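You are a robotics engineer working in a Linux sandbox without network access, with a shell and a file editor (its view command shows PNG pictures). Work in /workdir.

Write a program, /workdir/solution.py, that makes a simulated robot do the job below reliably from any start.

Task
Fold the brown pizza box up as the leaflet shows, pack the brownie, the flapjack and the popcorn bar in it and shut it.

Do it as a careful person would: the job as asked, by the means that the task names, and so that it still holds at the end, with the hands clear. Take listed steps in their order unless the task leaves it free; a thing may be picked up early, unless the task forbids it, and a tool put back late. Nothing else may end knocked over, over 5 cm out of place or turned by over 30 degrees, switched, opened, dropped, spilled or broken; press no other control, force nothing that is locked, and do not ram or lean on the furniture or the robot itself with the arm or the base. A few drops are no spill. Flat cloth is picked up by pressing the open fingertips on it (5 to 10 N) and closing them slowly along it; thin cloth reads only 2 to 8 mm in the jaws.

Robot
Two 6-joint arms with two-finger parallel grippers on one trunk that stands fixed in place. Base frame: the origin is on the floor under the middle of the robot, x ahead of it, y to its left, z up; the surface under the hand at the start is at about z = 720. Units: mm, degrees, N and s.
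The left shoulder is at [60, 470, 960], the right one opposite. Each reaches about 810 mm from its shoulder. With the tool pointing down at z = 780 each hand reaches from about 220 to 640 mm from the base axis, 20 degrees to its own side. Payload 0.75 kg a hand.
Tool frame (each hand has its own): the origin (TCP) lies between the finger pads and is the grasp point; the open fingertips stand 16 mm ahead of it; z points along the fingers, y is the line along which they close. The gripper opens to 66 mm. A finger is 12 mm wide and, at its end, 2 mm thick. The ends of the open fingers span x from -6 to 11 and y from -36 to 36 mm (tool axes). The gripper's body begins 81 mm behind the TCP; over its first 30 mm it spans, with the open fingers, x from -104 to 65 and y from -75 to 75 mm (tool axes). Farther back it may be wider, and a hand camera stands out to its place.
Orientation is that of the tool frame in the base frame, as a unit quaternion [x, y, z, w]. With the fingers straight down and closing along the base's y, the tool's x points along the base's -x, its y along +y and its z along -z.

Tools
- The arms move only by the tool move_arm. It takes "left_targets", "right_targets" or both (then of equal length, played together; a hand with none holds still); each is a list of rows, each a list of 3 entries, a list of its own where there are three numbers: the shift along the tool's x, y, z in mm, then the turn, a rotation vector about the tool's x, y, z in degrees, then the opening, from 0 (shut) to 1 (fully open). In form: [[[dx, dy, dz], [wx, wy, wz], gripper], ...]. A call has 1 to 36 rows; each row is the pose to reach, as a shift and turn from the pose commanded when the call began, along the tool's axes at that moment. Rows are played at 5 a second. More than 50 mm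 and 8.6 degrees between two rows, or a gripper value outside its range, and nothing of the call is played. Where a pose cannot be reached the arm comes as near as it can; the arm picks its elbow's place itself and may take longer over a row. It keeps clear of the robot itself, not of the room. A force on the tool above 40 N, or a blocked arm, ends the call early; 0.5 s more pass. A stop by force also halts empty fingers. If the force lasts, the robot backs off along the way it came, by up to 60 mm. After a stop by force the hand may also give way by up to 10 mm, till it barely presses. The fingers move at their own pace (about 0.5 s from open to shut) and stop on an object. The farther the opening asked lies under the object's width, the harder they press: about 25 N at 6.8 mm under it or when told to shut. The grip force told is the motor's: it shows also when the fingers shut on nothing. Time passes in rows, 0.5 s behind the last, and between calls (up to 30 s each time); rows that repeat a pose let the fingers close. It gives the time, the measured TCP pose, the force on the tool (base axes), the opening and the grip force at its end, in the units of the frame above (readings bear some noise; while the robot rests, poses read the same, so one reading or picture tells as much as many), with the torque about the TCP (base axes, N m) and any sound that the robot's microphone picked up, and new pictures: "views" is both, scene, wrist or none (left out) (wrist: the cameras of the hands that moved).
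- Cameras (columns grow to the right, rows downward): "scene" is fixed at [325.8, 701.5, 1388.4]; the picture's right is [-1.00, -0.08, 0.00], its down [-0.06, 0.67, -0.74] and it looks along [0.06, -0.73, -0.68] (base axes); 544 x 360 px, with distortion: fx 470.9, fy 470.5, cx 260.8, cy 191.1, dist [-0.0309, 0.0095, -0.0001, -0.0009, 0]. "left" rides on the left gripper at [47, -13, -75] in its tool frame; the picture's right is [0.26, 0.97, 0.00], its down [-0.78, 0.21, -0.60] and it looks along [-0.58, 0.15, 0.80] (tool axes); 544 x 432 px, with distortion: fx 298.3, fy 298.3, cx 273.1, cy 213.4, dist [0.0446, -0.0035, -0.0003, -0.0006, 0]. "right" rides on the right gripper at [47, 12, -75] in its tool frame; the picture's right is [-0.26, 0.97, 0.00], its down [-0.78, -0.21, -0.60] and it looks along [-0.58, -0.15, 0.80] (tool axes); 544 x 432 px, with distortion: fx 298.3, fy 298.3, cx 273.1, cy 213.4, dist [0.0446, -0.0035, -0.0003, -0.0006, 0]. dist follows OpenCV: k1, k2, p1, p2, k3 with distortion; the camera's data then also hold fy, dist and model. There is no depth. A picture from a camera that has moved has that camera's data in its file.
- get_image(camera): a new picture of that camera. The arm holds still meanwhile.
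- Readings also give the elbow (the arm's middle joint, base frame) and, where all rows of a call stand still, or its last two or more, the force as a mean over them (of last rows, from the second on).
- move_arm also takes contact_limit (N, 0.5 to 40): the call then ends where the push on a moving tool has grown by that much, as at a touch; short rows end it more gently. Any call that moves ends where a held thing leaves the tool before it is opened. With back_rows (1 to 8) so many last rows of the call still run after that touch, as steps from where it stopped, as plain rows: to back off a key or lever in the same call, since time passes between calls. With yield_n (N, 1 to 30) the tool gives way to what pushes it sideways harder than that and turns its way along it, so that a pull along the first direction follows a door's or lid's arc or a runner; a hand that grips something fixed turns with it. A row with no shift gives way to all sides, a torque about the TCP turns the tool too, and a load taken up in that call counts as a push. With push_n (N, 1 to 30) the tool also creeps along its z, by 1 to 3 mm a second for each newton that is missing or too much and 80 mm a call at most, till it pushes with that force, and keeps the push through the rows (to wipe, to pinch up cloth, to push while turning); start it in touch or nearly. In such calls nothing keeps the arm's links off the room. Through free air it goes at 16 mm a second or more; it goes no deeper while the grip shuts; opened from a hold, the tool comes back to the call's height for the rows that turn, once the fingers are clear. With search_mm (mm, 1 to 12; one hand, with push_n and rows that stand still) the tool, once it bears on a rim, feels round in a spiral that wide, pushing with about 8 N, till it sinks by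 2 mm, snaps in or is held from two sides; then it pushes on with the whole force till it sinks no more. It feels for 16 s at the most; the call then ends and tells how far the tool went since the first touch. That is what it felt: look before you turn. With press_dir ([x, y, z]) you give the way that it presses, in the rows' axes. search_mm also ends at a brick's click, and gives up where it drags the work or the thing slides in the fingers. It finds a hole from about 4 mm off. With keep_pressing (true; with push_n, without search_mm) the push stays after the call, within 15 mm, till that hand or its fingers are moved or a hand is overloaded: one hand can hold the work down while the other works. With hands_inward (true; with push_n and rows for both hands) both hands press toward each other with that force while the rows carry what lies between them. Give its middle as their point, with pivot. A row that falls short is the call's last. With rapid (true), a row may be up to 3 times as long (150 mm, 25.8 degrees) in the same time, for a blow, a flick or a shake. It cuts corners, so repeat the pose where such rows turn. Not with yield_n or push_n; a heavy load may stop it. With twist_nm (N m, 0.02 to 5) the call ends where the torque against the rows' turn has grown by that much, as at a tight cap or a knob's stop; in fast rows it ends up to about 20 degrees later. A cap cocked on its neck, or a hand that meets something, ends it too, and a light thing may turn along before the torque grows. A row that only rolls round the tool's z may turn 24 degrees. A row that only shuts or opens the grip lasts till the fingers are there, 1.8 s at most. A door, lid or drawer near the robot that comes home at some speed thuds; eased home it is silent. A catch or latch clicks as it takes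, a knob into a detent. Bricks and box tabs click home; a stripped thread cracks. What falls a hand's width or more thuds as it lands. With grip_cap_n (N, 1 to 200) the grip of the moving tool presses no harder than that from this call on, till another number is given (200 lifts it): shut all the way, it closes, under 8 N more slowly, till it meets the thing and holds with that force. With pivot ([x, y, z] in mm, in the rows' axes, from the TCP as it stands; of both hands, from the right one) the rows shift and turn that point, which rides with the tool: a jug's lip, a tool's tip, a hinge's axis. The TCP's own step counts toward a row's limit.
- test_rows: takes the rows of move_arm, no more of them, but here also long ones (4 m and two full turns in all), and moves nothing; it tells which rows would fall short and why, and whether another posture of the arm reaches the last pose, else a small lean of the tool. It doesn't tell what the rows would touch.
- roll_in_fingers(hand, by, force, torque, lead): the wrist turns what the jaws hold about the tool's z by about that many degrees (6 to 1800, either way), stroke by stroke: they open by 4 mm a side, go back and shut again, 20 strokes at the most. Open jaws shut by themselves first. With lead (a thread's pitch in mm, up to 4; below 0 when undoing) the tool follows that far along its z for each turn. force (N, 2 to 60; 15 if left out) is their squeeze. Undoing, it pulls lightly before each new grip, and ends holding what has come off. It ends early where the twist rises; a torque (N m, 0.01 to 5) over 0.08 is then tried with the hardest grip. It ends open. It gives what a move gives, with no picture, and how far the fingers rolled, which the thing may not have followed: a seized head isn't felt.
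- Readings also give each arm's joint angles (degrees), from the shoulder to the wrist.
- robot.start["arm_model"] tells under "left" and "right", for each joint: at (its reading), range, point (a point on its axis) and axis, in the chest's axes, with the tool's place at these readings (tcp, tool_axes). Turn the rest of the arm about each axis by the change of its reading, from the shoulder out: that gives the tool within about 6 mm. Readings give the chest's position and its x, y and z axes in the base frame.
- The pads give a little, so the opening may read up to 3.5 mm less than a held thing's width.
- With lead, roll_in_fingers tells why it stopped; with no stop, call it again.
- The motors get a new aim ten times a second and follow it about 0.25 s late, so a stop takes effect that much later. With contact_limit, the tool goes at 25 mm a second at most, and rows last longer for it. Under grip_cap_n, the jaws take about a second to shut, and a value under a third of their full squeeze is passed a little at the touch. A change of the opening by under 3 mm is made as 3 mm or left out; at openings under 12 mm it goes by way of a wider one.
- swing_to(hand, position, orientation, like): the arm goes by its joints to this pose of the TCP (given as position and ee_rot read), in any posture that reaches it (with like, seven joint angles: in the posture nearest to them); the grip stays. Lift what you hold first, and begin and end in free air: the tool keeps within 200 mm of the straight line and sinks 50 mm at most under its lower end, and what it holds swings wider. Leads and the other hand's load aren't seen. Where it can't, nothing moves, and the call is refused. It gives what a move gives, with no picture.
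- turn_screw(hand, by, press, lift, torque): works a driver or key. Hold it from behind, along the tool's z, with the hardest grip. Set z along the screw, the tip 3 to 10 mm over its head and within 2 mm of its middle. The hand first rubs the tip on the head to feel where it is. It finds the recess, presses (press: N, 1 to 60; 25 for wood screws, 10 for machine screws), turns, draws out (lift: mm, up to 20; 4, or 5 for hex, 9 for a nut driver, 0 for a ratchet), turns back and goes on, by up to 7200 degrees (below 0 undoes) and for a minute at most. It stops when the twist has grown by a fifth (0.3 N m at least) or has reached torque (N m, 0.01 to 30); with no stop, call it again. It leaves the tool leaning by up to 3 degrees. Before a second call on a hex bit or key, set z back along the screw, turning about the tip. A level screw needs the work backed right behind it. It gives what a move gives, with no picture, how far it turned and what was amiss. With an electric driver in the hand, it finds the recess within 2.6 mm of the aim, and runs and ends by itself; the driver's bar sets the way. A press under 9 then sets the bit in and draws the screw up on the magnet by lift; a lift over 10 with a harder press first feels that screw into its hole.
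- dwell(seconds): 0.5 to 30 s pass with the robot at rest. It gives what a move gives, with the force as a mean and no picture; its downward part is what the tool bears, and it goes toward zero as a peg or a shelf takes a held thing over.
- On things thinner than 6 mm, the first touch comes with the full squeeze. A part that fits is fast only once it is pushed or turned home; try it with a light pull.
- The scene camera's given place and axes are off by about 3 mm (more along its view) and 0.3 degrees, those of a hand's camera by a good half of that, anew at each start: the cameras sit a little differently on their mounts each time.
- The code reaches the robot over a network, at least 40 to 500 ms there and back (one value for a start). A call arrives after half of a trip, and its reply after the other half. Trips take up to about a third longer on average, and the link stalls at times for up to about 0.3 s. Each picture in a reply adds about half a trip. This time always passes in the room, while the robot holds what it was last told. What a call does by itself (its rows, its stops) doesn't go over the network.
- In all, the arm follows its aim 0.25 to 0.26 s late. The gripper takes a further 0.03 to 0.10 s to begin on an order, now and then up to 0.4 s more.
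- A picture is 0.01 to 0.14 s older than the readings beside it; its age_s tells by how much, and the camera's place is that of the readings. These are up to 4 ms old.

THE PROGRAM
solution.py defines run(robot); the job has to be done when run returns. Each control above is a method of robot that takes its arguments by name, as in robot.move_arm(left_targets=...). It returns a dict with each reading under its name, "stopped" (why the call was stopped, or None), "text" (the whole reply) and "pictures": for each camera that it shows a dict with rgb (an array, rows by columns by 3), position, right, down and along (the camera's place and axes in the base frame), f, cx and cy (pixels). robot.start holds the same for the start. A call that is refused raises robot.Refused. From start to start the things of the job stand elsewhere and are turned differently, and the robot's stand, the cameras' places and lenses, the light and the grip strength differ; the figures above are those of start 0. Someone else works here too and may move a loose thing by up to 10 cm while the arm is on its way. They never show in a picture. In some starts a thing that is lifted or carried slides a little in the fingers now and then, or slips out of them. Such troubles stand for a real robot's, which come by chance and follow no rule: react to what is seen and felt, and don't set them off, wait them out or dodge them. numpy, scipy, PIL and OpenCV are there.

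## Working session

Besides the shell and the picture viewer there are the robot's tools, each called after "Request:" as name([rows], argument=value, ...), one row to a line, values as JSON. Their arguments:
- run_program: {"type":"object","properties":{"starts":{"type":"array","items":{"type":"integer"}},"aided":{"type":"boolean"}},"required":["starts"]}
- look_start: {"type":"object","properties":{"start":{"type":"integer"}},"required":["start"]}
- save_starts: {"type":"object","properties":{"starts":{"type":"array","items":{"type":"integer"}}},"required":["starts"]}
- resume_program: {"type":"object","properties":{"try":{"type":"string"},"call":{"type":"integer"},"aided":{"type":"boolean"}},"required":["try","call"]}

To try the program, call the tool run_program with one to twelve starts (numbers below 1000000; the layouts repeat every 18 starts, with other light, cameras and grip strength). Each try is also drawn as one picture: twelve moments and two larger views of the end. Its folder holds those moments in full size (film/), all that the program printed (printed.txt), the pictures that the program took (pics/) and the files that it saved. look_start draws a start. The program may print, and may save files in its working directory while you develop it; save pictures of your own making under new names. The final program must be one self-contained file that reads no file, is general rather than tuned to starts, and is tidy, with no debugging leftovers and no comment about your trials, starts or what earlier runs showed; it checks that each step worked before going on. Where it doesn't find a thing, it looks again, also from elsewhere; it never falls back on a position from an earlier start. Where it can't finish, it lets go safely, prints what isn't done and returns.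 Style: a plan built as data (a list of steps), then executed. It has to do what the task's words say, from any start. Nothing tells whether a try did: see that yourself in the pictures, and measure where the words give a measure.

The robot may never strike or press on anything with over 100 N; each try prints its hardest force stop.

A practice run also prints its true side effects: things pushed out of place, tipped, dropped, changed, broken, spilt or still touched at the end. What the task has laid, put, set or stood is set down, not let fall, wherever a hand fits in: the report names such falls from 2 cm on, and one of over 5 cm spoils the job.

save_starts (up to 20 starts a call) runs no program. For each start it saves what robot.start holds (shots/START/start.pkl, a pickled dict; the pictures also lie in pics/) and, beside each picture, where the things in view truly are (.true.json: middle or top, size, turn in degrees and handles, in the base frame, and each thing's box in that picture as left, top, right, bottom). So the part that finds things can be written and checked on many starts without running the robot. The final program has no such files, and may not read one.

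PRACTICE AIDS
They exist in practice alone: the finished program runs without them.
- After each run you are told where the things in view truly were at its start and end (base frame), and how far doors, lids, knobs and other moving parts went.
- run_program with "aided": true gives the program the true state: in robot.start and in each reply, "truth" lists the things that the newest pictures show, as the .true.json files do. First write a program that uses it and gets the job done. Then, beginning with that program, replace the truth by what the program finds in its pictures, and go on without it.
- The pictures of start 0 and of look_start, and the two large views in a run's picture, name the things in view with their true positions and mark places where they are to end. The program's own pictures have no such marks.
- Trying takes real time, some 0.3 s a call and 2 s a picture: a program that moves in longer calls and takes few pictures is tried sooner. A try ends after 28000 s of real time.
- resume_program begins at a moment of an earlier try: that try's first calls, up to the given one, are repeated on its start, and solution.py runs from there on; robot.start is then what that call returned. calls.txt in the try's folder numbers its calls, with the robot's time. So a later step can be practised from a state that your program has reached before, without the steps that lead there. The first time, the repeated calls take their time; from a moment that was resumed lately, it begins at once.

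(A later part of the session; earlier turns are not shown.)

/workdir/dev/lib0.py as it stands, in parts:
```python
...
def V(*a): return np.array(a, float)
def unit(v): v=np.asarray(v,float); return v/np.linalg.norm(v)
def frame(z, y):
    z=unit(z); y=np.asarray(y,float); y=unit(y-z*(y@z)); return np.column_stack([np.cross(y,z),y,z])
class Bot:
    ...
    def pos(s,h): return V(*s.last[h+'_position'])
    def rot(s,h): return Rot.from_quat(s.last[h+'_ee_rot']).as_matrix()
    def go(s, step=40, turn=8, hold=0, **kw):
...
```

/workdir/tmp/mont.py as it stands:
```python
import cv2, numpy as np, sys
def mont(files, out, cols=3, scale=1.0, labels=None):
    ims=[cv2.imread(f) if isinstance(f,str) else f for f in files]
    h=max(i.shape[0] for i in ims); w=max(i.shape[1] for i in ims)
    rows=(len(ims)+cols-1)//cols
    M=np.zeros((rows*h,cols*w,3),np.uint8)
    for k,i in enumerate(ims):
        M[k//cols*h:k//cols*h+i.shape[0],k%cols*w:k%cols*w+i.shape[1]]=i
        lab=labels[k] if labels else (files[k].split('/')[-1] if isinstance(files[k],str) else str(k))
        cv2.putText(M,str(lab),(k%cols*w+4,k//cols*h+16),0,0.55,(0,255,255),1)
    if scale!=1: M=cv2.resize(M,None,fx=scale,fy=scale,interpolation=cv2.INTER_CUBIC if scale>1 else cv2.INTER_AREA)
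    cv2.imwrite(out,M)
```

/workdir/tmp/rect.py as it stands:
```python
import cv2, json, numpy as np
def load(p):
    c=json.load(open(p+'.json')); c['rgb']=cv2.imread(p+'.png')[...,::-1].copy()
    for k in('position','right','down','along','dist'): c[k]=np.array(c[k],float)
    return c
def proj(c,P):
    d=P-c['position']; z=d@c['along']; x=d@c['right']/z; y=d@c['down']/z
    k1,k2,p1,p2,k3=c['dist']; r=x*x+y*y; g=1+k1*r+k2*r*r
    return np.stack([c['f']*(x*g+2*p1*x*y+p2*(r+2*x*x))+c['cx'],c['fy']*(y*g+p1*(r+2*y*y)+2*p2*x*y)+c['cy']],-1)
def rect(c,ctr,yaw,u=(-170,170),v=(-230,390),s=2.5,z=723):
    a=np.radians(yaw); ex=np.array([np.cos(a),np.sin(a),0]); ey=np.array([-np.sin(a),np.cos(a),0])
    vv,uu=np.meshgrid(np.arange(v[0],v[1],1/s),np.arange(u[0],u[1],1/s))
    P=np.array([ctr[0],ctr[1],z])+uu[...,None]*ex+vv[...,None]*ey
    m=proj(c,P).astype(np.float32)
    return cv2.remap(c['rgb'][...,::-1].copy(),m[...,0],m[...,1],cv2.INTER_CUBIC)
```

View /workdir/tmp/a.png

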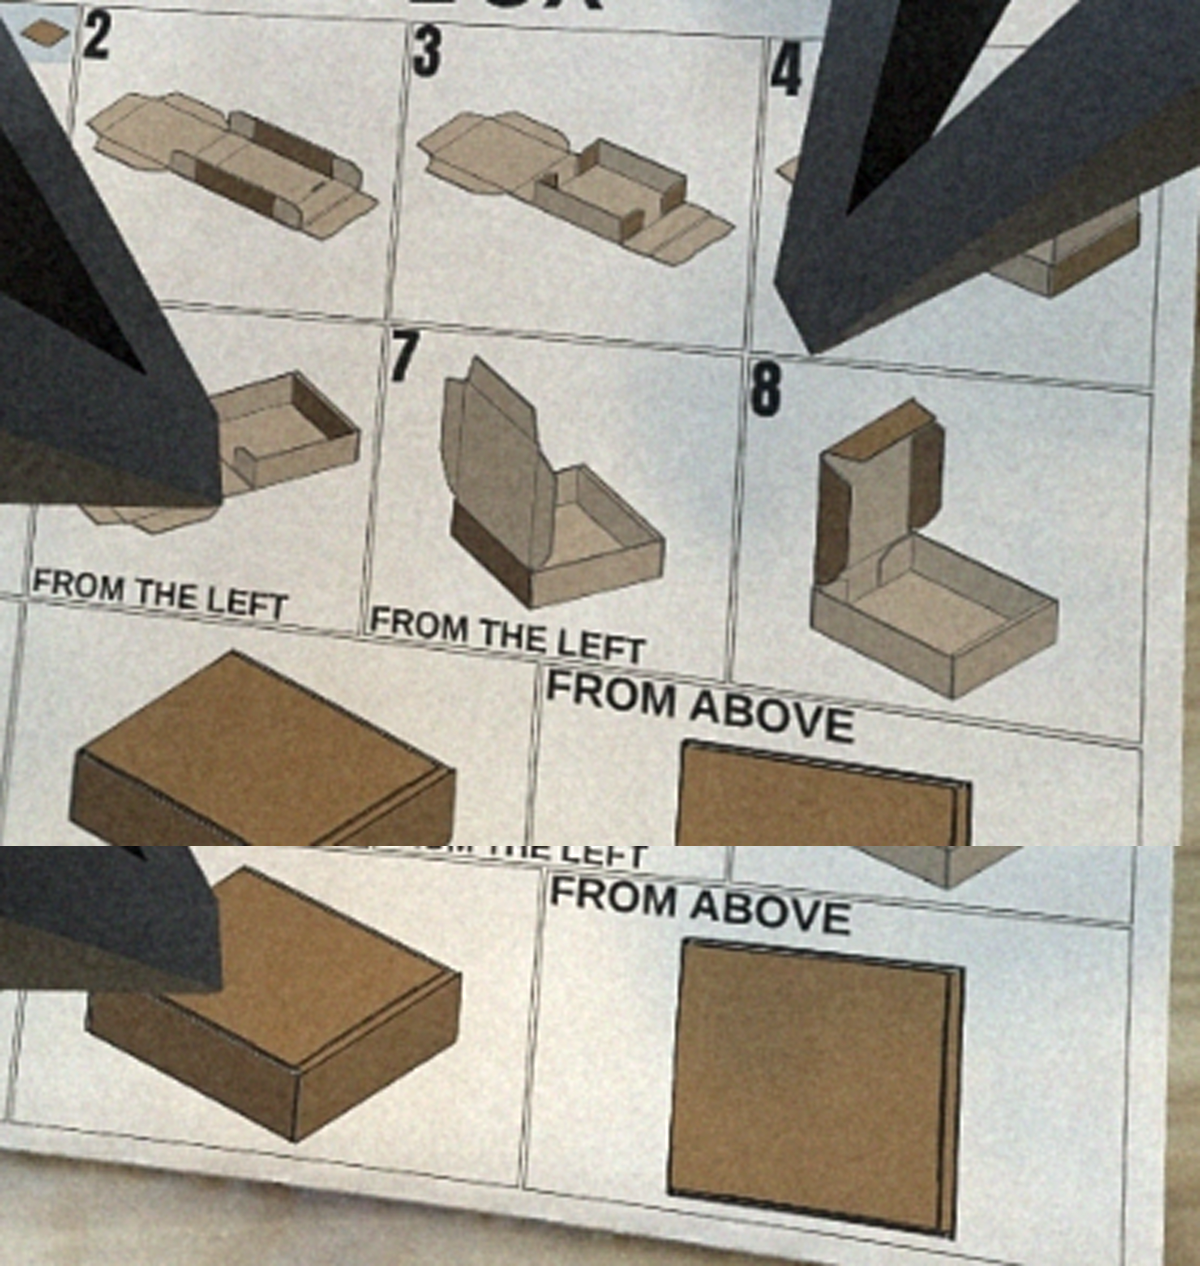

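View /workdir/tmp/b.png

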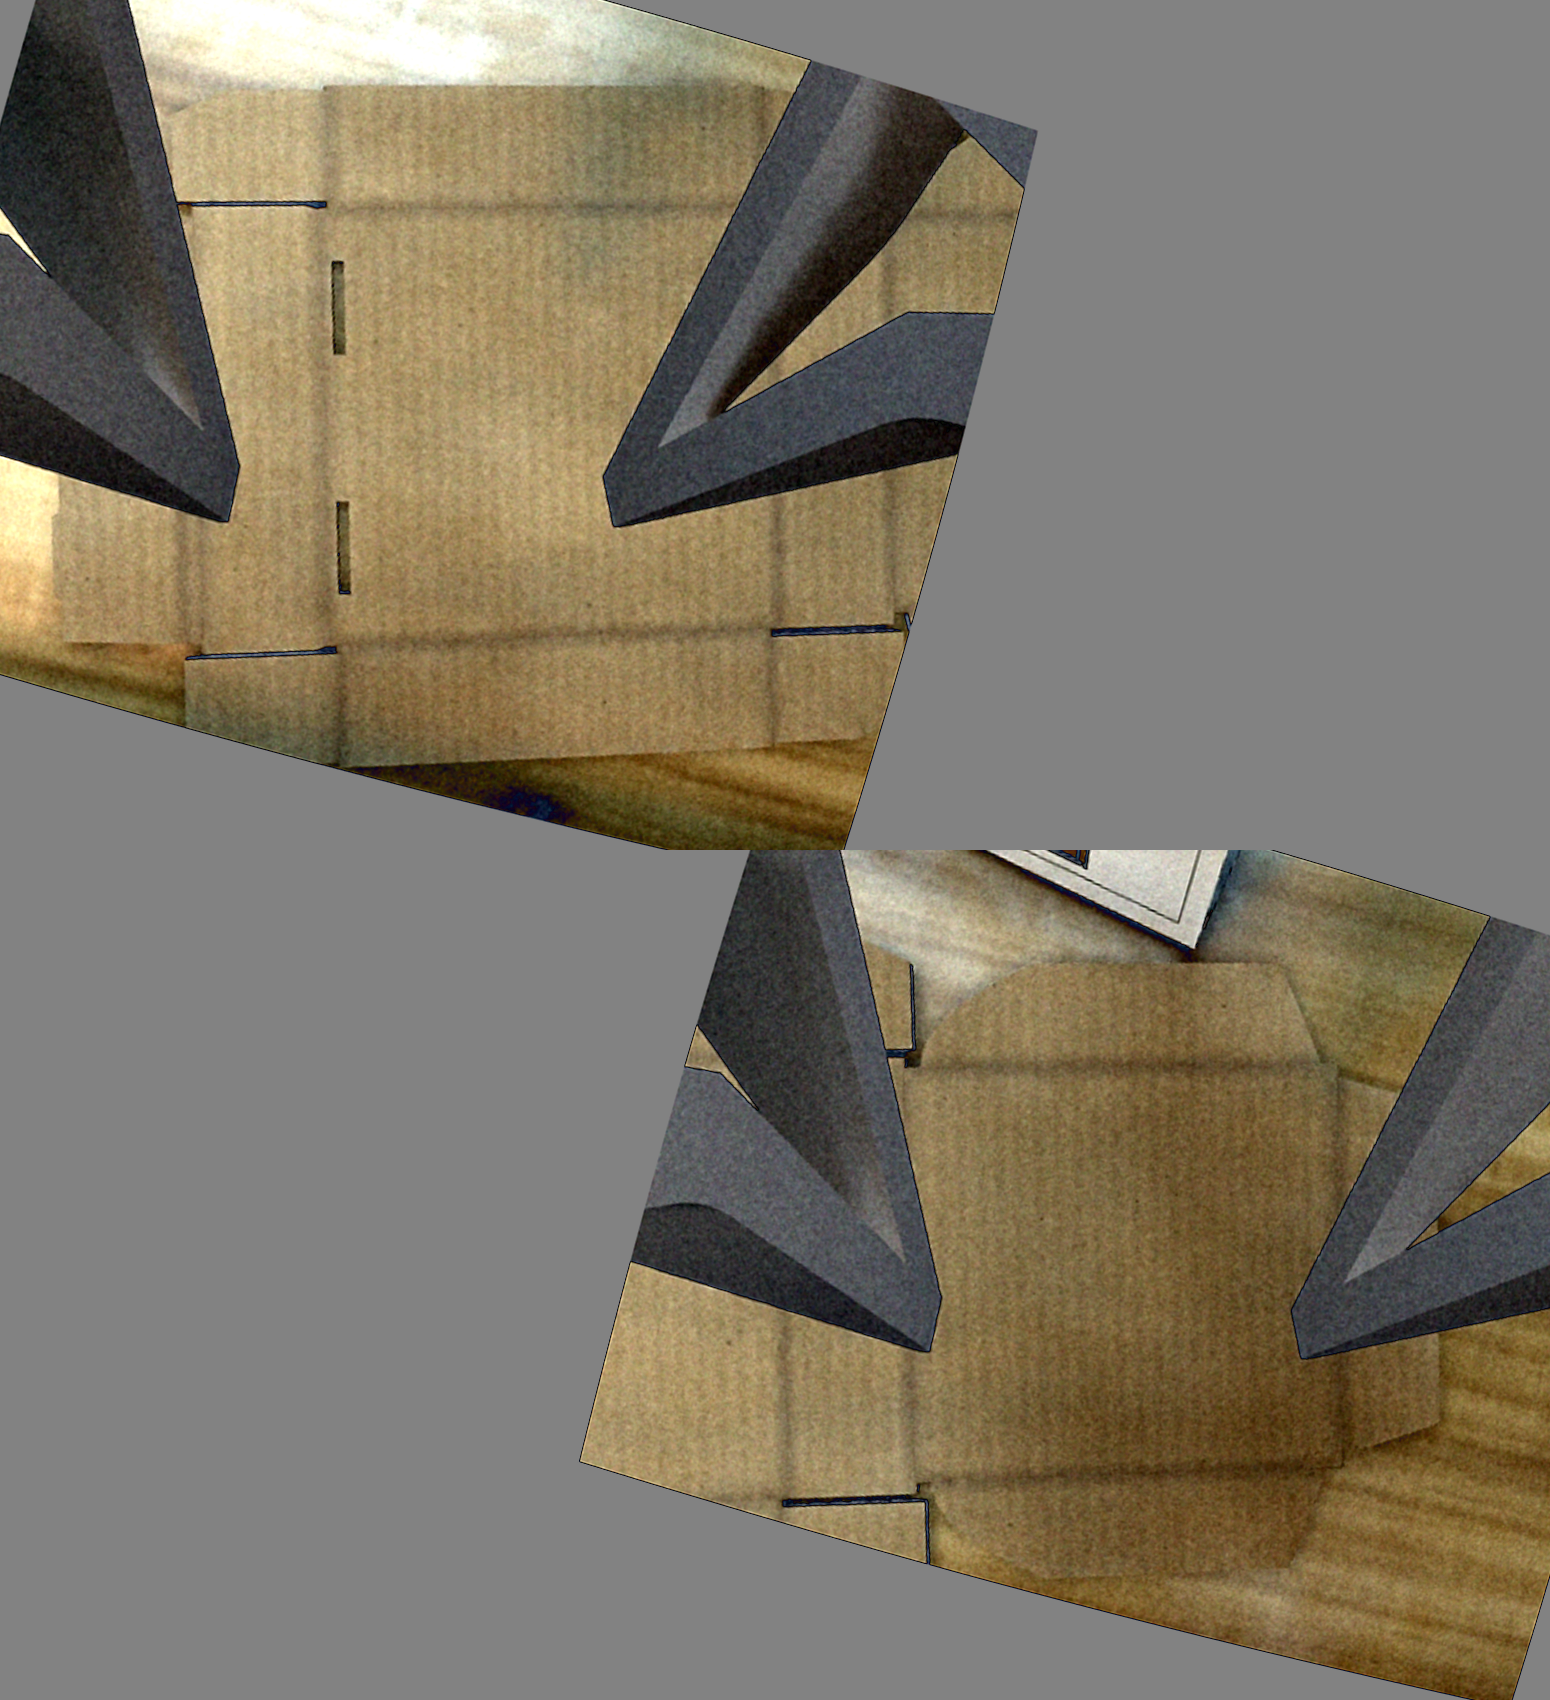

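```bash
cd /workdir
cat > dev/kin0.py <<'E'
def rx(a): c,s=np.cos(a),np.sin(a); return np.array([[1,0,0],[0,c,-s],[0,s,c]])
def ry(a): c,s=np.cos(a),np.sin(a); return np.array([[c,0,s],[0,1,0],[-s,0,c]])
def rz(a): c,s=np.cos(a),np.sin(a); return np.array([[c,-s,0],[s,c,0],[0,0,1]])
class Kin:
    def __init__(s,start,h):
        m=start['arm_model'][h]; k=[0,1,3,4,5,6]; c=V(0,0,960)
        s.at=np.array(m['at'])[k]; s.rng=np.array(m['range'])[k]; s.pt=np.array(m['point'])[k]+c; s.ax=np.array([unit(a) for a in np.array(m['axis'])[k]])
        s.p0=np.array(m['tcp'])+c; s.R0=Rot.from_matrix(np.array(m['tool_axes']).T).as_matrix()
    def fk(s,q,full=False):
        Rs=Rot.from_rotvec(s.ax*np.radians(q-s.at)[:,None]).as_matrix(); R=np.eye(3); t=np.zeros(3); P=[];A=[]
        for i in range(6):
            P.append(R@s.pt[i]+t); A.append(R@s.ax[i])
            t=t+R@(s.pt[i]-Rs[i]@s.pt[i]); R=R@Rs[i]
        return (R@s.p0+t,R@s.R0,np.array(P),np.array(A)) if full else (R@s.p0+t,R@s.R0)
    def ik(s,p,R,q=None):
        q=s.at.copy() if q is None else q.copy()
        for _ in range(40):
            p1,R1,P,A=s.fk(q,True); e=np.r_[p-p1,200*Rot.from_matrix(R@R1.T).as_rotvec()]
            if np.linalg.norm(e)<.05: break
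            J=np.vstack([np.cross(A,p1-P).T,200*A.T]); d=np.degrees(np.linalg.solve(J.T@J+25*np.eye(6),J.T@e))
            q=np.clip(q+d*min(1,25/np.abs(d).max()),s.rng[:,0]+3,s.rng[:,1]-3)
        return q,np.linalg.norm(e)
def joints(r,h): return np.array(r[h+'_joint angles'])[[0,1,3,4,5,6]]
E
cat > dev/e2.py <<'E'
def run(robot):
    b=Bot(robot); K={h:Kin(robot.start,h) for h in('left','right')}
    T={t['name']:t for t in robot.start['truth']}; c=V(*T['brown pizza box']['centre'])
    rng=np.random.default_rng(int(c[0])); log=[robot.start]
    down=frame(V(0,0,-1),V(0,1,0))
    park={'left':V(330,400,1020),'right':V(330,-480,1020)}
    for h,o in(('right','left'),('left','right')):
        b.go(**{o:[park[o],down,1.0]})
        pic=robot.start['pictures'][h]; Rt=Rot.from_quat(robot.start[h+'_ee_rot']).as_matrix(); al=Rt.T@pic['along']; pc=Rt.T@(pic['position']-V(*robot.start[h+'_position']))
        n=0
        for _ in range(5000):
            sg=1 if h=='left' else -1
            tilt=rng.uniform(0,45); az=rng.uniform(0,2*np.pi); yaw=rng.uniform(-110,110)-sg*55
            R=Rot.from_rotvec(np.radians(tilt)*V(np.cos(az),np.sin(az),0)).as_matrix()@rz(np.radians(yaw))@down
            a=R@al
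            if a[2]>-.7: continue
            cam=c+V(rng.uniform(-30,30),rng.uniform(-30,60),0)+a/a[2]*rng.uniform(170,300); p=cam-R@pc
            w=p-200*R[:,2]
            if p[2]<800 or min(p[0],w[0],cam[0])<250 or max(p[0],w[0],cam[0])>c[0]+100: continue
            q=joints(b.last,h); ok=True; p0,R0,_=b.cmd[h]; rv=Rot.from_matrix(R0.T@R).as_rotvec()
            for f in np.linspace(0,1,9)[1:]:
                q,e=K[h].ik(p0+f*(p-p0),R0@Rot.from_rotvec(rv*f).as_matrix(),q)
                if e>1 or abs(q[4])<20: ok=False; break
            if not ok: continue
            r=b.go(**{h:[p,R,1.0]},views='wrist',hold=2); r=dict(r); r['cmd']=(h,p,R); log.append(r)
            print(h,r['stopped'],b.pos(h)-p,Rot.from_matrix(b.rot(h)@R.T).as_rotvec(degrees=True),joints(r,h)-q,K[h].fk(joints(r,h))[0]-b.pos(h),r[h+'_mean force'])
            n+=1
            if n==14: break
    pickle.dump(log,open('log.pkl','wb'))
    sc=robot.start['pictures']['scene']
    if abs(sc['position'][0]-325.8)<1:
        b.go(left=[V(380,400,1100),down,1.0])
        z=-sc['right']
        for y,g in((sc['down'],1.0),(sc['down'],0.0),(-sc['along'],0.0),(-sc['down'],0.5)):
            r=b.go(left=[V(460,430,1130),frame(z,y),g],views='scene',hold=4); print(r['text'])
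E
cat dev/lib0.py dev/kin0.py dev/e2.py > solution.py
```

```text
(no output)
```

Request:
run_program(starts=[0,12,6,3], aided=true)

```text
start 0: the program ran to its end; ended at 101 s after 35 calls; force stops 0; side effects: none; picture: runs/003_start0/film.png
truly, at the start (base frame, mm): brown pizza box middle [369.0, -119.0, 721.0], turned -165.0 degrees; brownie middle [451.0, 268.0, 736.0], turned -119.0 degrees; brown pizza box inside top [370.0, -121.0, 723.0], turned -165.0 degrees; flapjack middle [511.0, 232.0, 736.0], turned -123.0 degrees; popcorn bar middle [571.0, 196.0, 736.0], turned -120.0 degrees; brown pizza box front wall middle [339.0, -7.0, 721.0], turned to -0.0 degrees (shut 90.0, open 0.0); brown pizza box wall top middle [331.0, 20.0, 721.0], turned to -0.0 degrees (shut 90.0, open 0.0); brown pizza box right side middle [262.0, -149.0, 721.0], turned to 0.0 degrees (shut 90.0, open 0.0); brown pizza box right front ear middle [231.0, -35.0, 721.0], turned to -0.0 degrees (shut 90.0, open 0.0); brown pizza box inner wall middle [324.0, 46.0, 721.0], turned to 0.0 degrees (shut 90.0, open 0.0); brown pizza box left side middle [477.0, -90.0, 721.0], turned to 0.0 degrees (shut 90.0, open 0.0); brown pizza box left front ear middle [445.0, 23.0, 721.0], turned to -0.0 degrees (shut 90.0, open 0.0); brown pizza box back wall middle [400.0, -231.0, 721.0], turned to -0.0 degrees (shut 90.0, open 0.0); brown pizza box right back ear middle [293.0, -260.0, 721.0], turned to 0.0 degrees (shut 90.0, open 0.0); brown pizza box left back ear middle [507.0, -202.0, 721.0], turned to 0.0 degrees (shut 90.0, open 0.0); small baking tray middle [511.0, 232.0, 723.0], turned -121.0 degrees
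truly, at the end (base frame, mm): brown pizza box middle [369.0, -119.0, 721.0], turned -165.0 degrees; brownie middle [451.0, 268.0, 736.0], turned -119.0 degrees; brown pizza box inside top [370.0, -121.0, 723.0], turned -165.0 degrees; flapjack middle [511.0, 232.0, 736.0], turned -123.0 degrees; popcorn bar middle [571.0, 196.0, 736.0], turned -120.0 degrees; brown pizza box right lid wing middle [333.0, -368.0, 721.0], turned to 0.0 degrees (shut 90.0, open 0.0); brown pizza box lid flap middle [457.0, -441.0, 721.0], turned to 0.0 degrees (shut 90.0, open 0.0); brown pizza box lid middle [429.0, -338.0, 721.0], turned to 0.0 degrees (shut 90.0, open 0.0); brown pizza box back wall middle [400.0, -231.0, 721.0], turned to -0.0 degrees (shut 90.0, open 0.0); brown pizza box left lid wing middle [528.0, -315.0, 721.0], turned to 0.0 degrees (shut 90.0, open 0.0); brown pizza box left back ear middle [507.0, -202.0, 721.0], turned to 0.0 degrees (shut 90.0, open 0.0); small baking tray middle [511.0, 232.0, 723.0], turned -121.0 degrees
truly, parts that move: brown pizza box front wall turns from 90 (shut) to 0 (open) degrees: -0 at the start, -0 to -0 on the way, -0 at the end; brown pizza box wall top turns from 90 (shut) to 0 (open) degrees: -0 at the start, -0 to -0 on the way, -0 at the end; brown pizza box right side turns from 90 (shut) to 0 (open) degrees: 0 at the start, 0 to 0 on the way, 0 at the end; brown pizza box right front ear turns from 90 (shut) to 0 (open) degrees: -0 at the start, -0 to -0 on the way, -0 at the end; brown pizza box inner wall turns from 90 (shut) to 0 (open) degrees: 0 at the start, 0 to 0 on the way, 0 at the end; brown pizza box left side turns from 90 (shut) to 0 (open) degrees: 0 at the start, 0 to 0 on the way, 0 at the end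; brown pizza box left front ear turns from 90 (shut) to 0 (open) degrees: -0 at the start, -0 to -0 on the way, -0 at the end; brown pizza box back wall turns from 90 (shut) to 0 (open) degrees: -0 at the start, -0 to -0 on the way, -0 at the end
sition: [443.1, 427.4, 1123.4]
left_ee_rot: [-0.266, 0.764, -0.213, 0.547]
left_wrist_force: [4.5, -0.3, 3.4]
left_mean force: [5.37, 0.09, 2.77]
left_torque: [0.05, 0.08, 0.08]
left_grip_width: 0.0
left_gripper_force: 17.9
left_joint angles: [10.4, -29.5, 0.0, 132.0, -53.5, 9.7, 96.1]
left_elbow: [-35.0, 487.0, 1250.0]
right_position: [327.4, -480.4, 1017.2]
right_ee_rot: [-0.003, 1.0, 0.011, -0.002]
right_wrist_force: [0.7, -0.2, 0.4]
right_mean force: [1.11, 0.04, -0.38]
right_torque: [0.02, -0.06, 0.04]
right_grip_width: 66.0
right_gripper_force: 0.0
right_joint angles: [-3.1, -16.3, 0.0, 115.5, 1.2, 81.2, -3.6]
right_elbow: [33.1, -468.9, 1265.2]
left joints allow a turn about the tool's z of: [270.0, -80.0]
chest position: [0.1, 0.0, 959.9]
chest axes: [[1.0, 0.0, 0.0], [0.0, 1.0, 0.0], [0.0, 0.0, 1.0]]
time: 96.6
left_position: [443.2, 425.6, 1123.6]
left_ee_rot: [0.357, 0.726, 0.234, 0.539]
left_wrist_force: [3.5, -0.9, 2.5]
left_mean force: [3.22, -0.59, 1.55]
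left_torque: [0.07, 0.06, 0.07]
left_grip_width: 0.0
left_gripper_force: 17.4
left_joint angles: [10.4, -29.6, 0.0, 132.1, -52.9, 9.3, 5.2]
left_elbow: [-35.0, 487.0, 1250.0]
right_position: [327.4, -480.4, 1017.3]
right_ee_rot: [-0.003, 1.0, 0.011, -0.002]
right_wrist_force: [1.5, 1.0, -0.6]
right_mean force: [0.98, -0.06, -0.25]
right_torque: [-0.01, 0.03, 0.03]
right_grip_width: 66.0
right_gripper_force: 0.1
right_joint angles: [-3.1, -16.4, 0.0, 115.5, 1.2, 81.2, -3.6]
right_elbow: [33.1, -468.9, 1265.2]
left joints allow a turn about the tool's z of: [180.0, -170.0]
chest position: [0.1, 0.0, 959.9]
chest axes: [[1.0, 0.0, 0.0], [0.0, 1.0, 0.0], [0.0, 0.0, 1.0]]
time: 100.5
left_position: [442.6, 424.6, 1122.1]
left_ee_rot: [0.767, 0.264, 0.543, 0.219]
left_wrist_force: [2.6, -1.4, 0.5]
left_mean force: [3.2, -1.51, 0.43]
left_torque: [-0.07, 0.02, 0.0]
left_grip_width: 33.0
left_gripper_force: 0.1
left_joint angles: [10.4, -29.6, 0.0, 132.2, -50.8, 9.2, -86.3]
left_elbow: [-35.0, 487.0, 1250.0]
right_position: [327.4, -480.4, 1017.4]
right_ee_rot: [-0.003, 1.0, 0.011, -0.002]
right_wrist_force: [1.4, 0.0, -0.2]
right_mean force: [0.91, -0.03, -0.27]
right_torque: [0.01, -0.06, 0.04]
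right_grip_width: 66.0
right_gripper_force: 0.1
right_joint angles: [-3.1, -16.4, 0.0, 115.5, 1.2, 81.2, -3.6]
right_elbow: [33.1, -468.9, 1265.2]
left joints allow a turn about the tool's z of: [90.0, -260.0]
chest position: [0.1, 0.0, 959.9]
chest axes: [[1.0, 0.0, 0.0], [0.0, 1.0, 0.0], [0.0, 0.0, 1.0]]

start 12: the program ran to its end; ended at 83 s after 30 calls; force stops 0; side effects: none; picture: runs/003_start12/film.png
truly, at the start (base frame, mm): brown pizza box middle [366.0, -72.0, 721.0], turned -162.0 degrees; brownie middle [421.0, 251.0, 736.0], turned 42.0 degrees; brown pizza box inside top [366.0, -74.0, 723.0], turned -162.0 degrees; flapjack middle [376.0, 305.0, 736.0], turned 38.0 degrees; popcorn bar middle [332.0, 358.0, 736.0], turned 41.0 degrees; small baking tray middle [376.0, 305.0, 723.0], turned 40.0 degrees; brown pizza box front wall middle [330.0, 39.0, 721.0], turned to -0.0 degrees (shut 90.0, open 0.0); brown pizza box wall top middle [322.0, 65.0, 721.0], turned to -0.0 degrees (shut 90.0, open 0.0); brown pizza box inner wall middle [313.0, 91.0, 721.0], turned to 0.0 degrees (shut 90.0, open 0.0); brown pizza box left side middle [472.0, -38.0, 721.0], turned to 0.0 degrees (shut 90.0, open 0.0); brown pizza box right side middle [260.0, -106.0, 721.0], turned to 0.0 degrees (shut 90.0, open 0.0); brown pizza box left front ear middle [435.0, 74.0, 721.0], turned to -0.0 degrees (shut 90.0, open 0.0); brown pizza box right front ear middle [224.0, 6.0, 721.0], turned to -0.0 degrees (shut 90.0, open 0.0); brown pizza box back wall middle [402.0, -183.0, 721.0], turned to -0.0 degrees (shut 90.0, open 0.0); brown pizza box left back ear middle [507.0, -148.0, 721.0], turned to 0.0 degrees (shut 90.0, open 0.0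); brown pizza box right back ear middle [296.0, -216.0, 721.0], turned to 0.0 degrees (shut 90.0, open 0.0)
truly, at the end (base frame, mm): brown pizza box middle [366.0, -72.0, 721.0], turned -162.0 degrees; brownie middle [421.0, 251.0, 736.0], turned 42.0 degrees; brown pizza box inside top [366.0, -74.0, 723.0], turned -162.0 degrees; flapjack middle [376.0, 305.0, 736.0], turned 38.0 degrees; popcorn bar middle [332.0, 358.0, 736.0], turned 41.0 degrees; brown pizza box left front ear middle [435.0, 74.0, 721.0], turned to -0.0 degrees (shut 90.0, open 0.0); brown pizza box front wall middle [330.0, 39.0, 721.0], turned to -0.0 degrees (shut 90.0, open 0.0); brown pizza box left side middle [472.0, -38.0, 721.0], turned to 0.0 degrees (shut 90.0, open 0.0); brown pizza box wall top middle [322.0, 65.0, 721.0], turned to -0.0 degrees (shut 90.0, open 0.0); brown pizza box inner wall middle [313.0, 91.0, 721.0], turned to 0.0 degrees (shut 90.0, open 0.0); brown pizza box right front ear middle [224.0, 6.0, 721.0], turned to -0.0 degrees (shut 90.0, open 0.0); brown pizza box left back ear middle [507.0, -148.0, 721.0], turned to 0.0 degrees (shut 90.0, open 0.0); brown pizza box right side middle [260.0, -106.0, 721.0], turned to 0.0 degrees (shut 90.0, open 0.0); brown pizza box back wall middle [402.0, -183.0, 721.0], turned to -0.0 degrees (shut 90.0, open 0.0); small baking tray middle [376.0, 305.0, 723.0], turned 40.0 degrees; brown pizza box right back ear middle [296.0, -216.0, 721.0], turned to 0.0 degrees (shut 90.0, open 0.0)
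truly, parts that move: brown pizza box front wall turns from 90 (shut) to 0 (open) degrees: -0 at the start, -0 to -0 on the way, -0 at the end; brown pizza box wall top turns from 90 (shut) to 0 (open) degrees: -0 at the start, -0 to -0 on the way, -0 at the end; brown pizza box inner wall turns from 90 (shut) to 0 (open) degrees: 0 at the start, 0 to 0 on the way, 0 at the end; brown pizza box left side turns from 90 (shut) to 0 (open) degrees: 0 at the start, 0 to 0 on the way, 0 at the end; brown pizza box right side turns from 90 (shut) to 0 (open) degrees: 0 at the start, 0 to 0 on the way, 0 at the end; brown pizza box left front ear turns from 90 (shut) to 0 (open) degrees: -0 at the start, -0 to -0 on the way, -0 at the end; brown pizza box right front ear turns from 90 (shut) to 0 (open) degrees: -0 at the start, -0 to -0 on the way, -0 at the end; brown pizza box back wall turns from 90 (shut) to 0 (open) degrees: -0 at the start, -0 to -0 on the way, -0 at the end
 -2.7] [-0.3  0.3  0.3] [-0.3  0.5 -0.4  0.4  0.4 -0.9] [ 0.4 -0.1 -0. ] [5.21, 6.36, -3.58]
right None [-2.1  3.2 -4.3] [ 0.   0.7 -0.3] [ 0.3  0.8 -0.4  0.5  0.   0.2] [ 0.3 -0.2 -0.3] [6.56, 6.84, -2.82]
right None [ 2.5 -1.5  3.4] [ 0.1 -0.3  0.2] [-0.2 -0.6  0.4 -0.3 -0.  -0.4] [ 0.  -0.   0.6] [-7.59, -14.93, 0.07]
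right None [-1.7  2.2 -6.4] [-0.5  0.2 -0.2] [ 0.3  1.  -0.3  0.2 -0.1  0.5] [-0.   0.1 -0. ] [6.62, 12.38, -0.83]
right None [ 0.5 -0.3 -5.1] [-0.5  0.1 -0.2] [ 0.   0.6  0.1 -0.2 -0.3  0.1] [-0.1  0.1 -0. ] [8.17, 9.35, -0.98]
right None [-2.9  3.  -2.9] [-0.1  0.4 -0.2] [ 0.5  0.4 -0.1  0.1 -0.1  0.7] [ 0.4 -0.   0.2] [5.59, 6.5, -2.21]
right None [ 3.1 -1.8  3.2] [ 0.2 -0.2  0.1] [-0.3 -0.4  0.2 -0.1  0.  -0.4] [-0.3  0.  -0.1] [-6.69, -12.45, 0.17]
right None [-0.3  1.4 -3.8] [-0.1  0.4  0.1] [ 0.1  0.7 -0.3  0.3  0.  -0.3] [-0.2  0.1  0. ] [6.64, 5.58, -2.86]
left None [ 1.1  3.6 -3.2] [ 0.4 -0.2  0.5] [-0.2 -0.1  0.9 -0.4 -0.4  0.4] [ 0.4  0.4 -0. ] [-8.42, 11.35, -1.45]
left None [  3.8   2.7 -14.2] [ 1.8 -0.1 -0.2] [-0.1  1.8 -0.6 -1.   0.5 -0. ] [-0.3  0.2 -0.8] [6.55, -10.67, -0.6]
left None [ 5.6  3.4 -0.7] [ 0.5 -0.6  0.2] [-0.4  0.1 -0.1 -0.9  0.2  0.1] [ 0.1  0.2 -0.3] [0.49, 0.46, 2.05]
left None [ 1.7  0.2 -8.2] [ 1.  -0.1 -0. ] [ 0.1  1.1 -0.3 -0.7 -0.2  0.4] [-0.4 -0.3  0.3] [6.45, -9.37, -1.37]
left None [ 0.6  4.  -3. ] [ 0.6 -0.5 -0.3] [-0.  -0.3  1.  -0.8 -0.4  0. ] [0.2 0.3 0.2] [-4.58, 9.81, -0.63]
left None [ 1.4 -1.6  2.2] [ 0.  -0.7 -0.1] [ 0.2  0.  -0.5 -0.8  0.2  0.5] [0.4 0.  0.2] [0.58, -1.5, 2.36]
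left None [ 0.9  1.6 -2.7] [ 0.9 -0.   0.4] [ 0.   0.8 -1.  -0.7  0.8  0.5] [ 0.6 -0.1  0.2] [-10.96, 12.46, -0.36]
left None [ 3.5  2.5 -8.2] [ 1.1  0.1 -0. ] [-0.3  1.2 -0.4 -0.5  0.2 -0.2] [-0.2 -0.3  0.3] [7.62, -10.19, -0.59]
left None [ 0.3  2.9 -1.6] [ 0.8 -0.3 -0.1] [ 0.1 -0.2  0.7 -0.7 -0.   0. ] [ 0.1 -0.   0.5] [-5.97, 11.37, -1.24]
left None [ 2.2 -1.9  0.6] [ 0.3 -1.1 -0.4] [ 0.2  1.3 -2.9 -1.1  1.2  0.4] [ 0.3  0.4 -0.2] [0.81, -1.27, 2.8]
left None [  3.5   3.1 -15.2] [ 1.6  0.  -0.3] [-0.2  2.1 -1.2 -0.8  0.5 -0.2] [ 0.2 -0.1  0.1] [11.41, -15.9, -1.92]
left None [  3.    2.3 -12.4] [ 1.6 -0.2  0.7] [-0.2  1.9 -0.8 -0.7  0.4  0.5] [ 0.3 -0.  -0. ] [8.03, -17.63, -1.27]
left None [ -1.6   2.  -11. ] [ 1.2  0.1 -0. ] [ 0.3  1.3 -0.1 -0.6  0.2  0.4] [-0.2  0.2 -0.5] [5.73, -12.24, -3.27]
left None [ 0.7  2.  -1.6] [ 0.8 -0.3  0.2] [ 0.1  0.1  0.1 -0.8  0.1  0.3] [ 0.2  0.3 -0.1] [-11.14, 13.31, 0.38]

start 6: the program crashed; ended at 50 s after 17 calls; force stops 0; side effects: none; picture: runs/003_start6/film.png
truly, at the start (base frame, mm): brown pizza box middle [306.0, -83.0, 721.0], turned -153.0 degrees; brownie middle [392.0, 375.0, 736.0], turned 109.0 degrees; brown pizza box inside top [307.0, -85.0, 723.0], turned -153.0 degrees; flapjack middle [325.0, 355.0, 736.0], turned 104.0 degrees; popcorn bar middle [258.0, 335.0, 736.0], turned 107.0 degrees; brown pizza box left side middle [405.0, -33.0, 721.0], turned to 0.0 degrees (shut 90.0, open 0.0); brown pizza box left front ear middle [351.0, 72.0, 721.0], turned to -0.0 degrees (shut 90.0, open 0.0); small baking tray middle [325.0, 355.0, 723.0], turned 106.0 degrees; brown pizza box front wall middle [253.0, 20.0, 721.0], turned to -0.0 degrees (shut 90.0, open 0.0);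 brown pizza box wall top middle [240.0, 45.0, 721.0], turned to -0.0 degrees (shut 90.0, open 0.0); brown pizza box inner wall middle [228.0, 69.0, 721.0], turned to 0.0 degrees (shut 90.0, open 0.0); brown pizza box left back ear middle [458.0, -136.0, 721.0], turned to 0.0 degrees (shut 90.0, open 0.0); leaflet middle [609.0, -11.0, 853.0], turned -82.0 degrees; brown pizza box back wall middle [359.0, -187.0, 721.0], turned to -0.0 degrees (shut 90.0, open 0.0); brown pizza box right side middle [207.0, -134.0, 721.0], turned to 0.0 degrees (shut 90.0, open 0.0); brown pizza box right back ear middle [260.0, -237.0, 721.0], turned to 0.0 degrees (shut 90.0, open 0.0)
truly, at the end (base frame, mm): brown pizza box middle [306.0, -83.0, 721.0], turned -153.0 degrees; brownie middle [392.0, 375.0, 736.0], turned 109.0 degrees; brown pizza box inside top [307.0, -85.0, 723.0], turned -153.0 degrees; flapjack middle [325.0, 355.0, 736.0], turned 104.0 degrees; popcorn bar middle [258.0, 335.0, 736.0], turned 107.0 degrees; brown pizza box front wall middle [253.0, 20.0, 721.0], turned to -0.0 degrees (shut 90.0, open 0.0); brown pizza box left side middle [405.0, -33.0, 721.0], turned to 0.0 degrees (shut 90.0, open 0.0); brown pizza box wall top middle [240.0, 45.0, 721.0], turned to -0.0 degrees (shut 90.0, open 0.0); brown pizza box left front ear middle [351.0, 72.0, 721.0], turned to -0.0 degrees (shut 90.0, open 0.0); brown pizza box inner wall middle [228.0, 69.0, 721.0], turned to 0.0 degrees (shut 90.0, open 0.0); brown pizza box right side middle [207.0, -134.0, 721.0], turned to 0.0 degrees (shut 90.0, open 0.0); brown pizza box right front ear middle [154.0, -30.0, 721.0], turned to -0.0 degrees (shut 90.0, open 0.0); brown pizza box back wall middle [359.0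, -187.0, 721.0], turned to -0.0 degrees (shut 90.0, open 0.0); brown pizza box left back ear middle [458.0, -136.0, 721.0], turned to 0.0 degrees (shut 90.0, open 0.0); brown pizza box right back ear middle [260.0, -237.0, 721.0], turned to 0.0 degrees (shut 90.0, open 0.0); leaflet middle [609.0, -11.0, 853.0], turned -82.0 degrees
truly, parts that move: brown pizza box left side turns from 90 (shut) to 0 (open) degrees: 0 at the start, 0 to 0 on the way, 0 at the end; brown pizza box left front ear turns from 90 (shut) to 0 (open) degrees: -0 at the start, -0 to -0 on the way, -0 at the end; brown pizza box front wall turns from 90 (shut) to 0 (open) degrees: -0 at the start, -0 to -0 on the way, -0 at the end; brown pizza box wall top turns from 90 (shut) to 0 (open) degrees: -0 at the start, -0 to -0 on the way, -0 at the end; brown pizza box inner wall turns from 90 (shut) to 0 (open) degrees: 0 at the start, 0 to 0 on the way, 0 at the end; brown pizza box left back ear turns from 90 (shut) to 0 (open) degrees: 0 at the start, 0 to 0 on the way, 0 at the end; brown pizza box back wall turns from 90 (shut) to 0 (open) degrees: -0 at the start, -0 to -0 on the way, -0 at the end; brown pizza box right side turns from 90 (shut) to 0 (open) degrees: 0 at the start, 0 to 0 on the way, 0 at the end
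right None [-2.   1.7 -0. ] [0.5 0.3 0.5] [ 0.1  0.2 -0.   0.8  0.4 -0.9] [-0.   0.1  0.1] [5.27, 5.75, -1.97]
right None [ 1.6  1.1 -1.7] [ 0.5  0.5 -0.7] [-0.3  0.5 -0.2  0.8 -0.3 -0.2] [-0.4 -0.1 -0.5] [6.54, 5.85, -2.47]
right None [-0.6 -1.4  2.3] [ 0.5 -0.   0.1] [-0.2 -0.7  0.6  0.2 -0.3 -0.3] [ 0.3 -0.1  0.2] [-4.27, -6.41, 0.15]
right None [-0.3  2.  -1.7] [-0.1 -0.   0.6] [ 0.3  0.4 -0.3 -0.1 -0.2 -0.4] [-0.1  0.3  0.3] [4.97, 7.61, -2.03]
right None [0.1 2.9 4.4] [ 0.9 -0.3 -0.3] [ 0.1 -0.6 -0.1  0.4 -0.3  0.2] [0.3 0.1 0.2] [-0.64, -0.13, 2.56]
right None [ 3.4  0.5 -2.3] [ 0.3 -0.2  0.1] [-0.2  0.5 -0.4  0.1 -0.1 -0.5] [-0.7 -0.2 -0.1] [5.32, 5.58, -1.49]
right None [-0.3  1.  -3.5] [ 0.1  0.4 -0.4] [-0.1  0.5 -0.1  0.3 -0.2  0.3] [ 0.2 -0.2 -0.1] [6.36, 7.67, -1.18]
right None [-0.3 -1.9  2.8] [ 0.1  0.  -0.5] [-0.1 -0.6  0.5  0.2  0.   0.2] [ 0.   0.  -0.1] [-4.8, -8.3, 0.67]
right None [ 0.3  0.7 -2.1] [-0.2  0.3  0.2] [-0.1  0.4 -0.2  0.3 -0.1 -0.5] [0. 0. 0.] [4.27, 8.07, -2.28]
right None [-2.5  0.5  2.9] [ 0.5 -0.4  0.5] [ 0.4 -0.9  0.9 -0.1 -0.6 -0.1] [-0.2 -0.1  0.1] [-6.23, -8.43, 0.14]
right None [0.9 0.5 5.6] [ 0.6 -0.4 -0.3] [-0.1 -0.8  0.3  0.1 -0.2  0.2] [ 0.2 -0.4 -0.4] [-1.89, -3.07, 2.33]
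right None [-1.   1.  -5.7] [-0.2  0.5 -0.1] [ 0.1  0.8 -0.4  0.4  0.   0. ] [-0.1  0.3  0.4] [6.95, 10.58, -3.03]
right None [ 0.4  1.1 -5.5] [-0.3 -0.1  0.5] [ 0.2  0.9 -0.4 -0.2 -0.1 -0.4] [-0.3 -0.2 -0.4] [7.86, 9.33, -2.09]
right None [ 1.1 -0.2  3.9] [ 0.4 -0.2 -0.5] [-0.2 -0.6  0.3  0.2 -0.1  0.3] [-0.1 -0.3 -0.2] [-6.86, -9.84, 1.89]
Traceback (most recent call last):
  File "solution.py", line 74, in run
    print(h,r['stopped'],b.pos(h)-p,Rot.from_matrix(b.rot(h)@R.T).as_rotvec(degrees=True),joints(r,h)-q,K[h].fk(joints(r,h))[0]-b.pos(h),r[h+'_mean force'])
                                                                                                                                         ~^^^^^^^^^^^^^^^^^
KeyError: 'left_mean force'

start 3: the program ran to its end; ended at 102 s after 30 calls; force stops 0; side effects: none; picture: runs/003_start3/film.png
truly, at the start (base frame, mm): brown pizza box middle [330.0, -104.0, 721.0], turned 158.0 degrees; brownie middle [428.0, 330.0, 736.0], turned -155.0 degrees; brown pizza box inside top [330.0, -106.0, 723.0], turned 158.0 degrees; flapjack middle [456.0, 265.0, 736.0], turned -159.0 degrees; popcorn bar middle [484.0, 201.0, 736.0], turned -156.0 degrees; brown pizza box front wall middle [374.0, 3.0, 721.0], turned to -0.0 degrees (shut 90.0, open 0.0); brown pizza box wall top middle [384.0, 29.0, 721.0], turned to -0.0 degrees (shut 90.0, open 0.0); brown pizza box inner wall middle [395.0, 55.0, 721.0], turned to -0.0 degrees (shut 90.0, open 0.0); brown pizza box right front ear middle [271.0, 46.0, 721.0], turned to -0.0 degrees (shut 90.0, open 0.0); brown pizza box right side middle [227.0, -63.0, 721.0], turned to -0.0 degrees (shut 90.0, open 0.0); brown pizza box left front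 ear middle [477.0, -37.0, 721.0], turned to -0.0 degrees (shut 90.0, open 0.0); brown pizza box left side middle [433.0, -146.0, 721.0], turned to -0.0 degrees (shut 90.0, open 0.0); brown pizza box back wall middle [287.0, -212.0, 721.0], turned to -0.0 degrees (shut 90.0, open 0.0); small baking tray middle [456.0, 265.0, 723.0], turned -157.0 degrees; brown pizza box right back ear middle [184.0, -170.0, 721.0], turned to 0.0 degrees (shut 90.0, open 0.0); brown pizza box left back ear middle [390.0, -253.0, 721.0], turned to 0.0 degrees (shut 90.0, open 0.0)
truly, at the end (base frame, mm): brown pizza box middle [330.0, -104.0, 721.0], turned 158.0 degrees; brownie middle [428.0, 330.0, 736.0], turned -155.0 degrees; brown pizza box inside top [330.0, -106.0, 723.0], turned 158.0 degrees; flapjack middle [456.0, 265.0, 736.0], turned -159.0 degrees; popcorn bar middle [484.0, 201.0, 736.0], turned -156.0 degrees; brown pizza box front wall middle [374.0, 3.0, 721.0], turned to -0.0 degrees (shut 90.0, open 0.0); brown pizza box wall top middle [384.0, 29.0, 721.0], turned to -0.0 degrees (shut 90.0, open 0.0); brown pizza box inner wall middle [395.0, 55.0, 721.0], turned to -0.0 degrees (shut 90.0, open 0.0); brown pizza box right front ear middle [271.0, 46.0, 721.0], turned to -0.0 degrees (shut 90.0, open 0.0); brown pizza box left front ear middle [477.0, -37.0, 721.0], turned to -0.0 degrees (shut 90.0, open 0.0); brown pizza box right side middle [227.0, -63.0, 721.0], turned to -0.0 degrees (shut 90.0, open 0.0); brown pizza box left side middle [433.0, -146.0, 721.0], turned to -0.0 degrees (shut 90.0, open 0.0); brown pizza box back wall middle [287.0, -212.0, 721.0], turned to -0.0 degrees (shut 90.0, open 0.0); brown pizza box left lid wing middle [338.0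, -356.0, 721.0], turned to 0.0 degrees (shut 90.0, open 0.0); brown pizza box lid flap middle [205.0, -414.0, 721.0], turned to 0.0 degrees (shut 90.0, open 0.0); brown pizza box right back ear middle [184.0, -170.0, 721.0], turned to 0.0 degrees (shut 90.0, open 0.0)
truly, parts that move: brown pizza box front wall turns from 90 (shut) to 0 (open) degrees: -0 at the start, -0 to -0 on the way, -0 at the end; brown pizza box wall top turns from 90 (shut) to 0 (open) degrees: -0 at the start, -0 to -0 on the way, -0 at the end; brown pizza box inner wall turns from 90 (shut) to 0 (open) degrees: -0 at the start, -0 to -0 on the way, -0 at the end; brown pizza box right front ear turns from 90 (shut) to 0 (open) degrees: -0 at the start, -0 to -0 on the way, -0 at the end; brown pizza box right side turns from 90 (shut) to 0 (open) degrees: -0 at the start, -0 to -0 on the way, -0 at the end; brown pizza box left front ear turns from 90 (shut) to 0 (open) degrees: -0 at the start, -0 to -0 on the way, -0 at the end; brown pizza box left side turns from 90 (shut) to 0 (open) degrees: -0 at the start, -0 to -0 on the way, -0 at the end; brown pizza box back wall turns from 90 (shut) to 0 (open) degrees: -0 at the start, -0 to -0 on the way, -0 at the end
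-3.49]
right None [ 0.   1.1 -3.1] [0.1 0.2 0.7] [ 0.1  0.7 -0.4  0.1  0.1 -0.6] [-0.   0.5  0.1] [7.1, 6.24, -3.05]
right None [ 1.7  0.9 -4.2] [-0.5 -0.1 -0.7] [-0.1  1.  -0.8  0.   0.4  0.5] [-0.4  0.2  0.2] [5.69, 11.33, -1.86]
right None [ 0.8  2.  -1.4] [ 0.1  0.  -0.4] [ 0.2  0.5 -0.4  0.1 -0.2  0.4] [-0.1  0.6 -0.1] [6.01, 6.16, -2.71]
right None [-2.6 -0.6  3. ] [0.  0.  0.6] [ 0.2 -0.5  0.3 -0.1  0.3 -0.2] [-0.1  0.  -0.2] [-7.68, -7.15, 2.01]
right None [3.2 0.1 2.8] [-0.  -0.2  0.1] [-0.2  2.1 -4.9  0.2  2.5  0.7] [ 0.4 -0.   0. ] [-7.4, -10.04, 1.15]
right None [ 4.2  1.2 -7.3] [-0.4  0.  -0.7] [-0.2  1.3 -1.  -0.1 -0.2  0.4] [-0.3  0.1 -0.3] [11.06, 13.84, -0.85]
right None [-1.4  2.9 -5.6] [-0.4  0.5 -0.1] [ 0.3  1.1 -0.8  0.2  0.4  0.2] [-0.1 -0.4  0.1] [7.0, 9.1, -3.65]
right None [ 0.2  2.3 -3.3] [0.1 0.  0.6] [ 0.2  0.5 -0.1  0.1 -0.4 -0.5] [-0.3  0.1 -0.1] [7.57, 7.11, -1.61]
left None [1.9 2.7 0.3] [ 0.7 -0.3  0. ] [-0.2  0.  -0.1 -0.6  0.6  0.2] [ 0.   0.4 -0.3] [-5.54, 8.33, 0.78]
left None [ 5.1  1.9 -6.3] [ 0.9 -0.6  0. ] [-0.3  1.1 -1.2 -1.2  0.6  0.3] [ 0.4  0.5 -0.7] [4.55, -5.9, 0.38]
left None [ -1.8   0.7 -11.6] [1.3 0.3 0.1] [ 0.3  1.5 -0.6 -0.6  0.4  0.5] [ 0.3  0.1 -0.1] [7.67, -12.23, -2.68]
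left None [ 4.1  3.3 -0.7] [ 0.3 -0.2  0.8] [-0.4  0.1 -0.1 -0.3  0.1  0.3] [-0.2 -0.  -0.4] [-9.9, 15.0, -0.24]
left None [ 4.3  2.  -8.1] [ 1.3  0.2 -0.2] [-0.3  1.5 -0.8 -0.5  0.5 -0.3] [-0.1 -0.3  0.2] [6.23, -8.72, -1.81]
left None [  2.2   3.  -15. ] [ 1.4 -0.1 -0.1] [-0.1  1.6 -0.5 -0.9  0.1  0.1] [-0.6 -0.3 -0.6] [9.57, -11.23, -2.7]
left None [  3.7   3.  -11.1] [ 1.3 -0.1  0.5] [-0.3  1.6 -0.8 -0.7  0.3  0.5] [0.2 0.1 0.4] [7.65, -12.03, -2.95]
left None [ 3.   0.4 -9.4] [ 1.3 -0.   0.5] [-0.1  1.4 -0.5 -0.7  0.2  0.7] [-0.   0.1  0.2] [5.37, -10.0, -0.54]
left None [-1.3 -1.1 -1.7] [ 0.6 -0.4 -0. ] [ 0.3  0.5 -0.5 -0.5  0.4  0.3] [0.1 0.2 0.1] [-8.55, 13.39, -0.91]
left None [ 0.6  0.6 -1.1] [ 0.6 -0.5 -0.6] [ 0.3  0.6 -1.2 -0.7  0.8 -0.3] [-0.4 -0.6  0.2] [-8.91, 12.06, -0.23]
left None [-0.3 -1.3 -8.8] [ 1.2 -0.3 -1.2] [ 0.5  1.5 -1.  -1.   0.4 -0.2] [ 0.  -0.  -0.4] [7.85, -9.82, -0.97]
left None [ 2.5  2.5 -0. ] [ 0.8 -0.4  0.5] [-0.1  0.3 -0.5 -0.7  0.8  0.3] [-0.1  0.4 -0.2] [-5.84, 12.09, 0.79]
left None [-0.5 -0.4 -9.6] [ 1. -0. -1.] [ 0.3  1.4 -0.5 -0.7  0.  -0.3] [ 0.3  0.2 -0.6] [6.39, -8.89, -2.01]
left None [ 3.4  1.9 -0.5] [ 0.6 -0.1  0.4] [-0.3  1.8 -3.6 -0.5  2.1 -0.5] [-0.2 -0.3  0.5] [-6.25, 11.71, -1.21]
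```

```bash
cd /workdir; ls -l --time-style=full-iso runs/003*/film.png; ls runs/003_start0/pics | grep scene.png; python3 -c "
import sys,glob; sys.path.insert(0,'tmp')
from mont import *
f=sorted(glob.glob('runs/003_start0/pics/*scene.png'))[1:]
mont([(255*(cv2.imread(i)[30:330,40:440]/255)**.55).astype('uint8') for i in f],'tmp/a.png',cols=2,scale=2)
"
```

```text
-rw-r--r-- 1 agent agent 1301346 1970-01-01 00:00:00.000000000 +0000 runs/003_start0/film.png
-rw-r--r-- 1 agent agent 1305733 1970-01-01 00:00:00.000000000 +0000 runs/003_start12/film.png
-rw-r--r-- 1 agent agent 1366320 1970-01-01 00:00:00.000000000 +0000 runs/003_start3/film.png
-rw-r--r-- 1 agent agent 1169292 1970-01-01 00:00:00.000000000 +0000 runs/003_start6/film.png
000_scene.png
045_scene.png
046_scene.png
047_scene.png
048_scene.png
```

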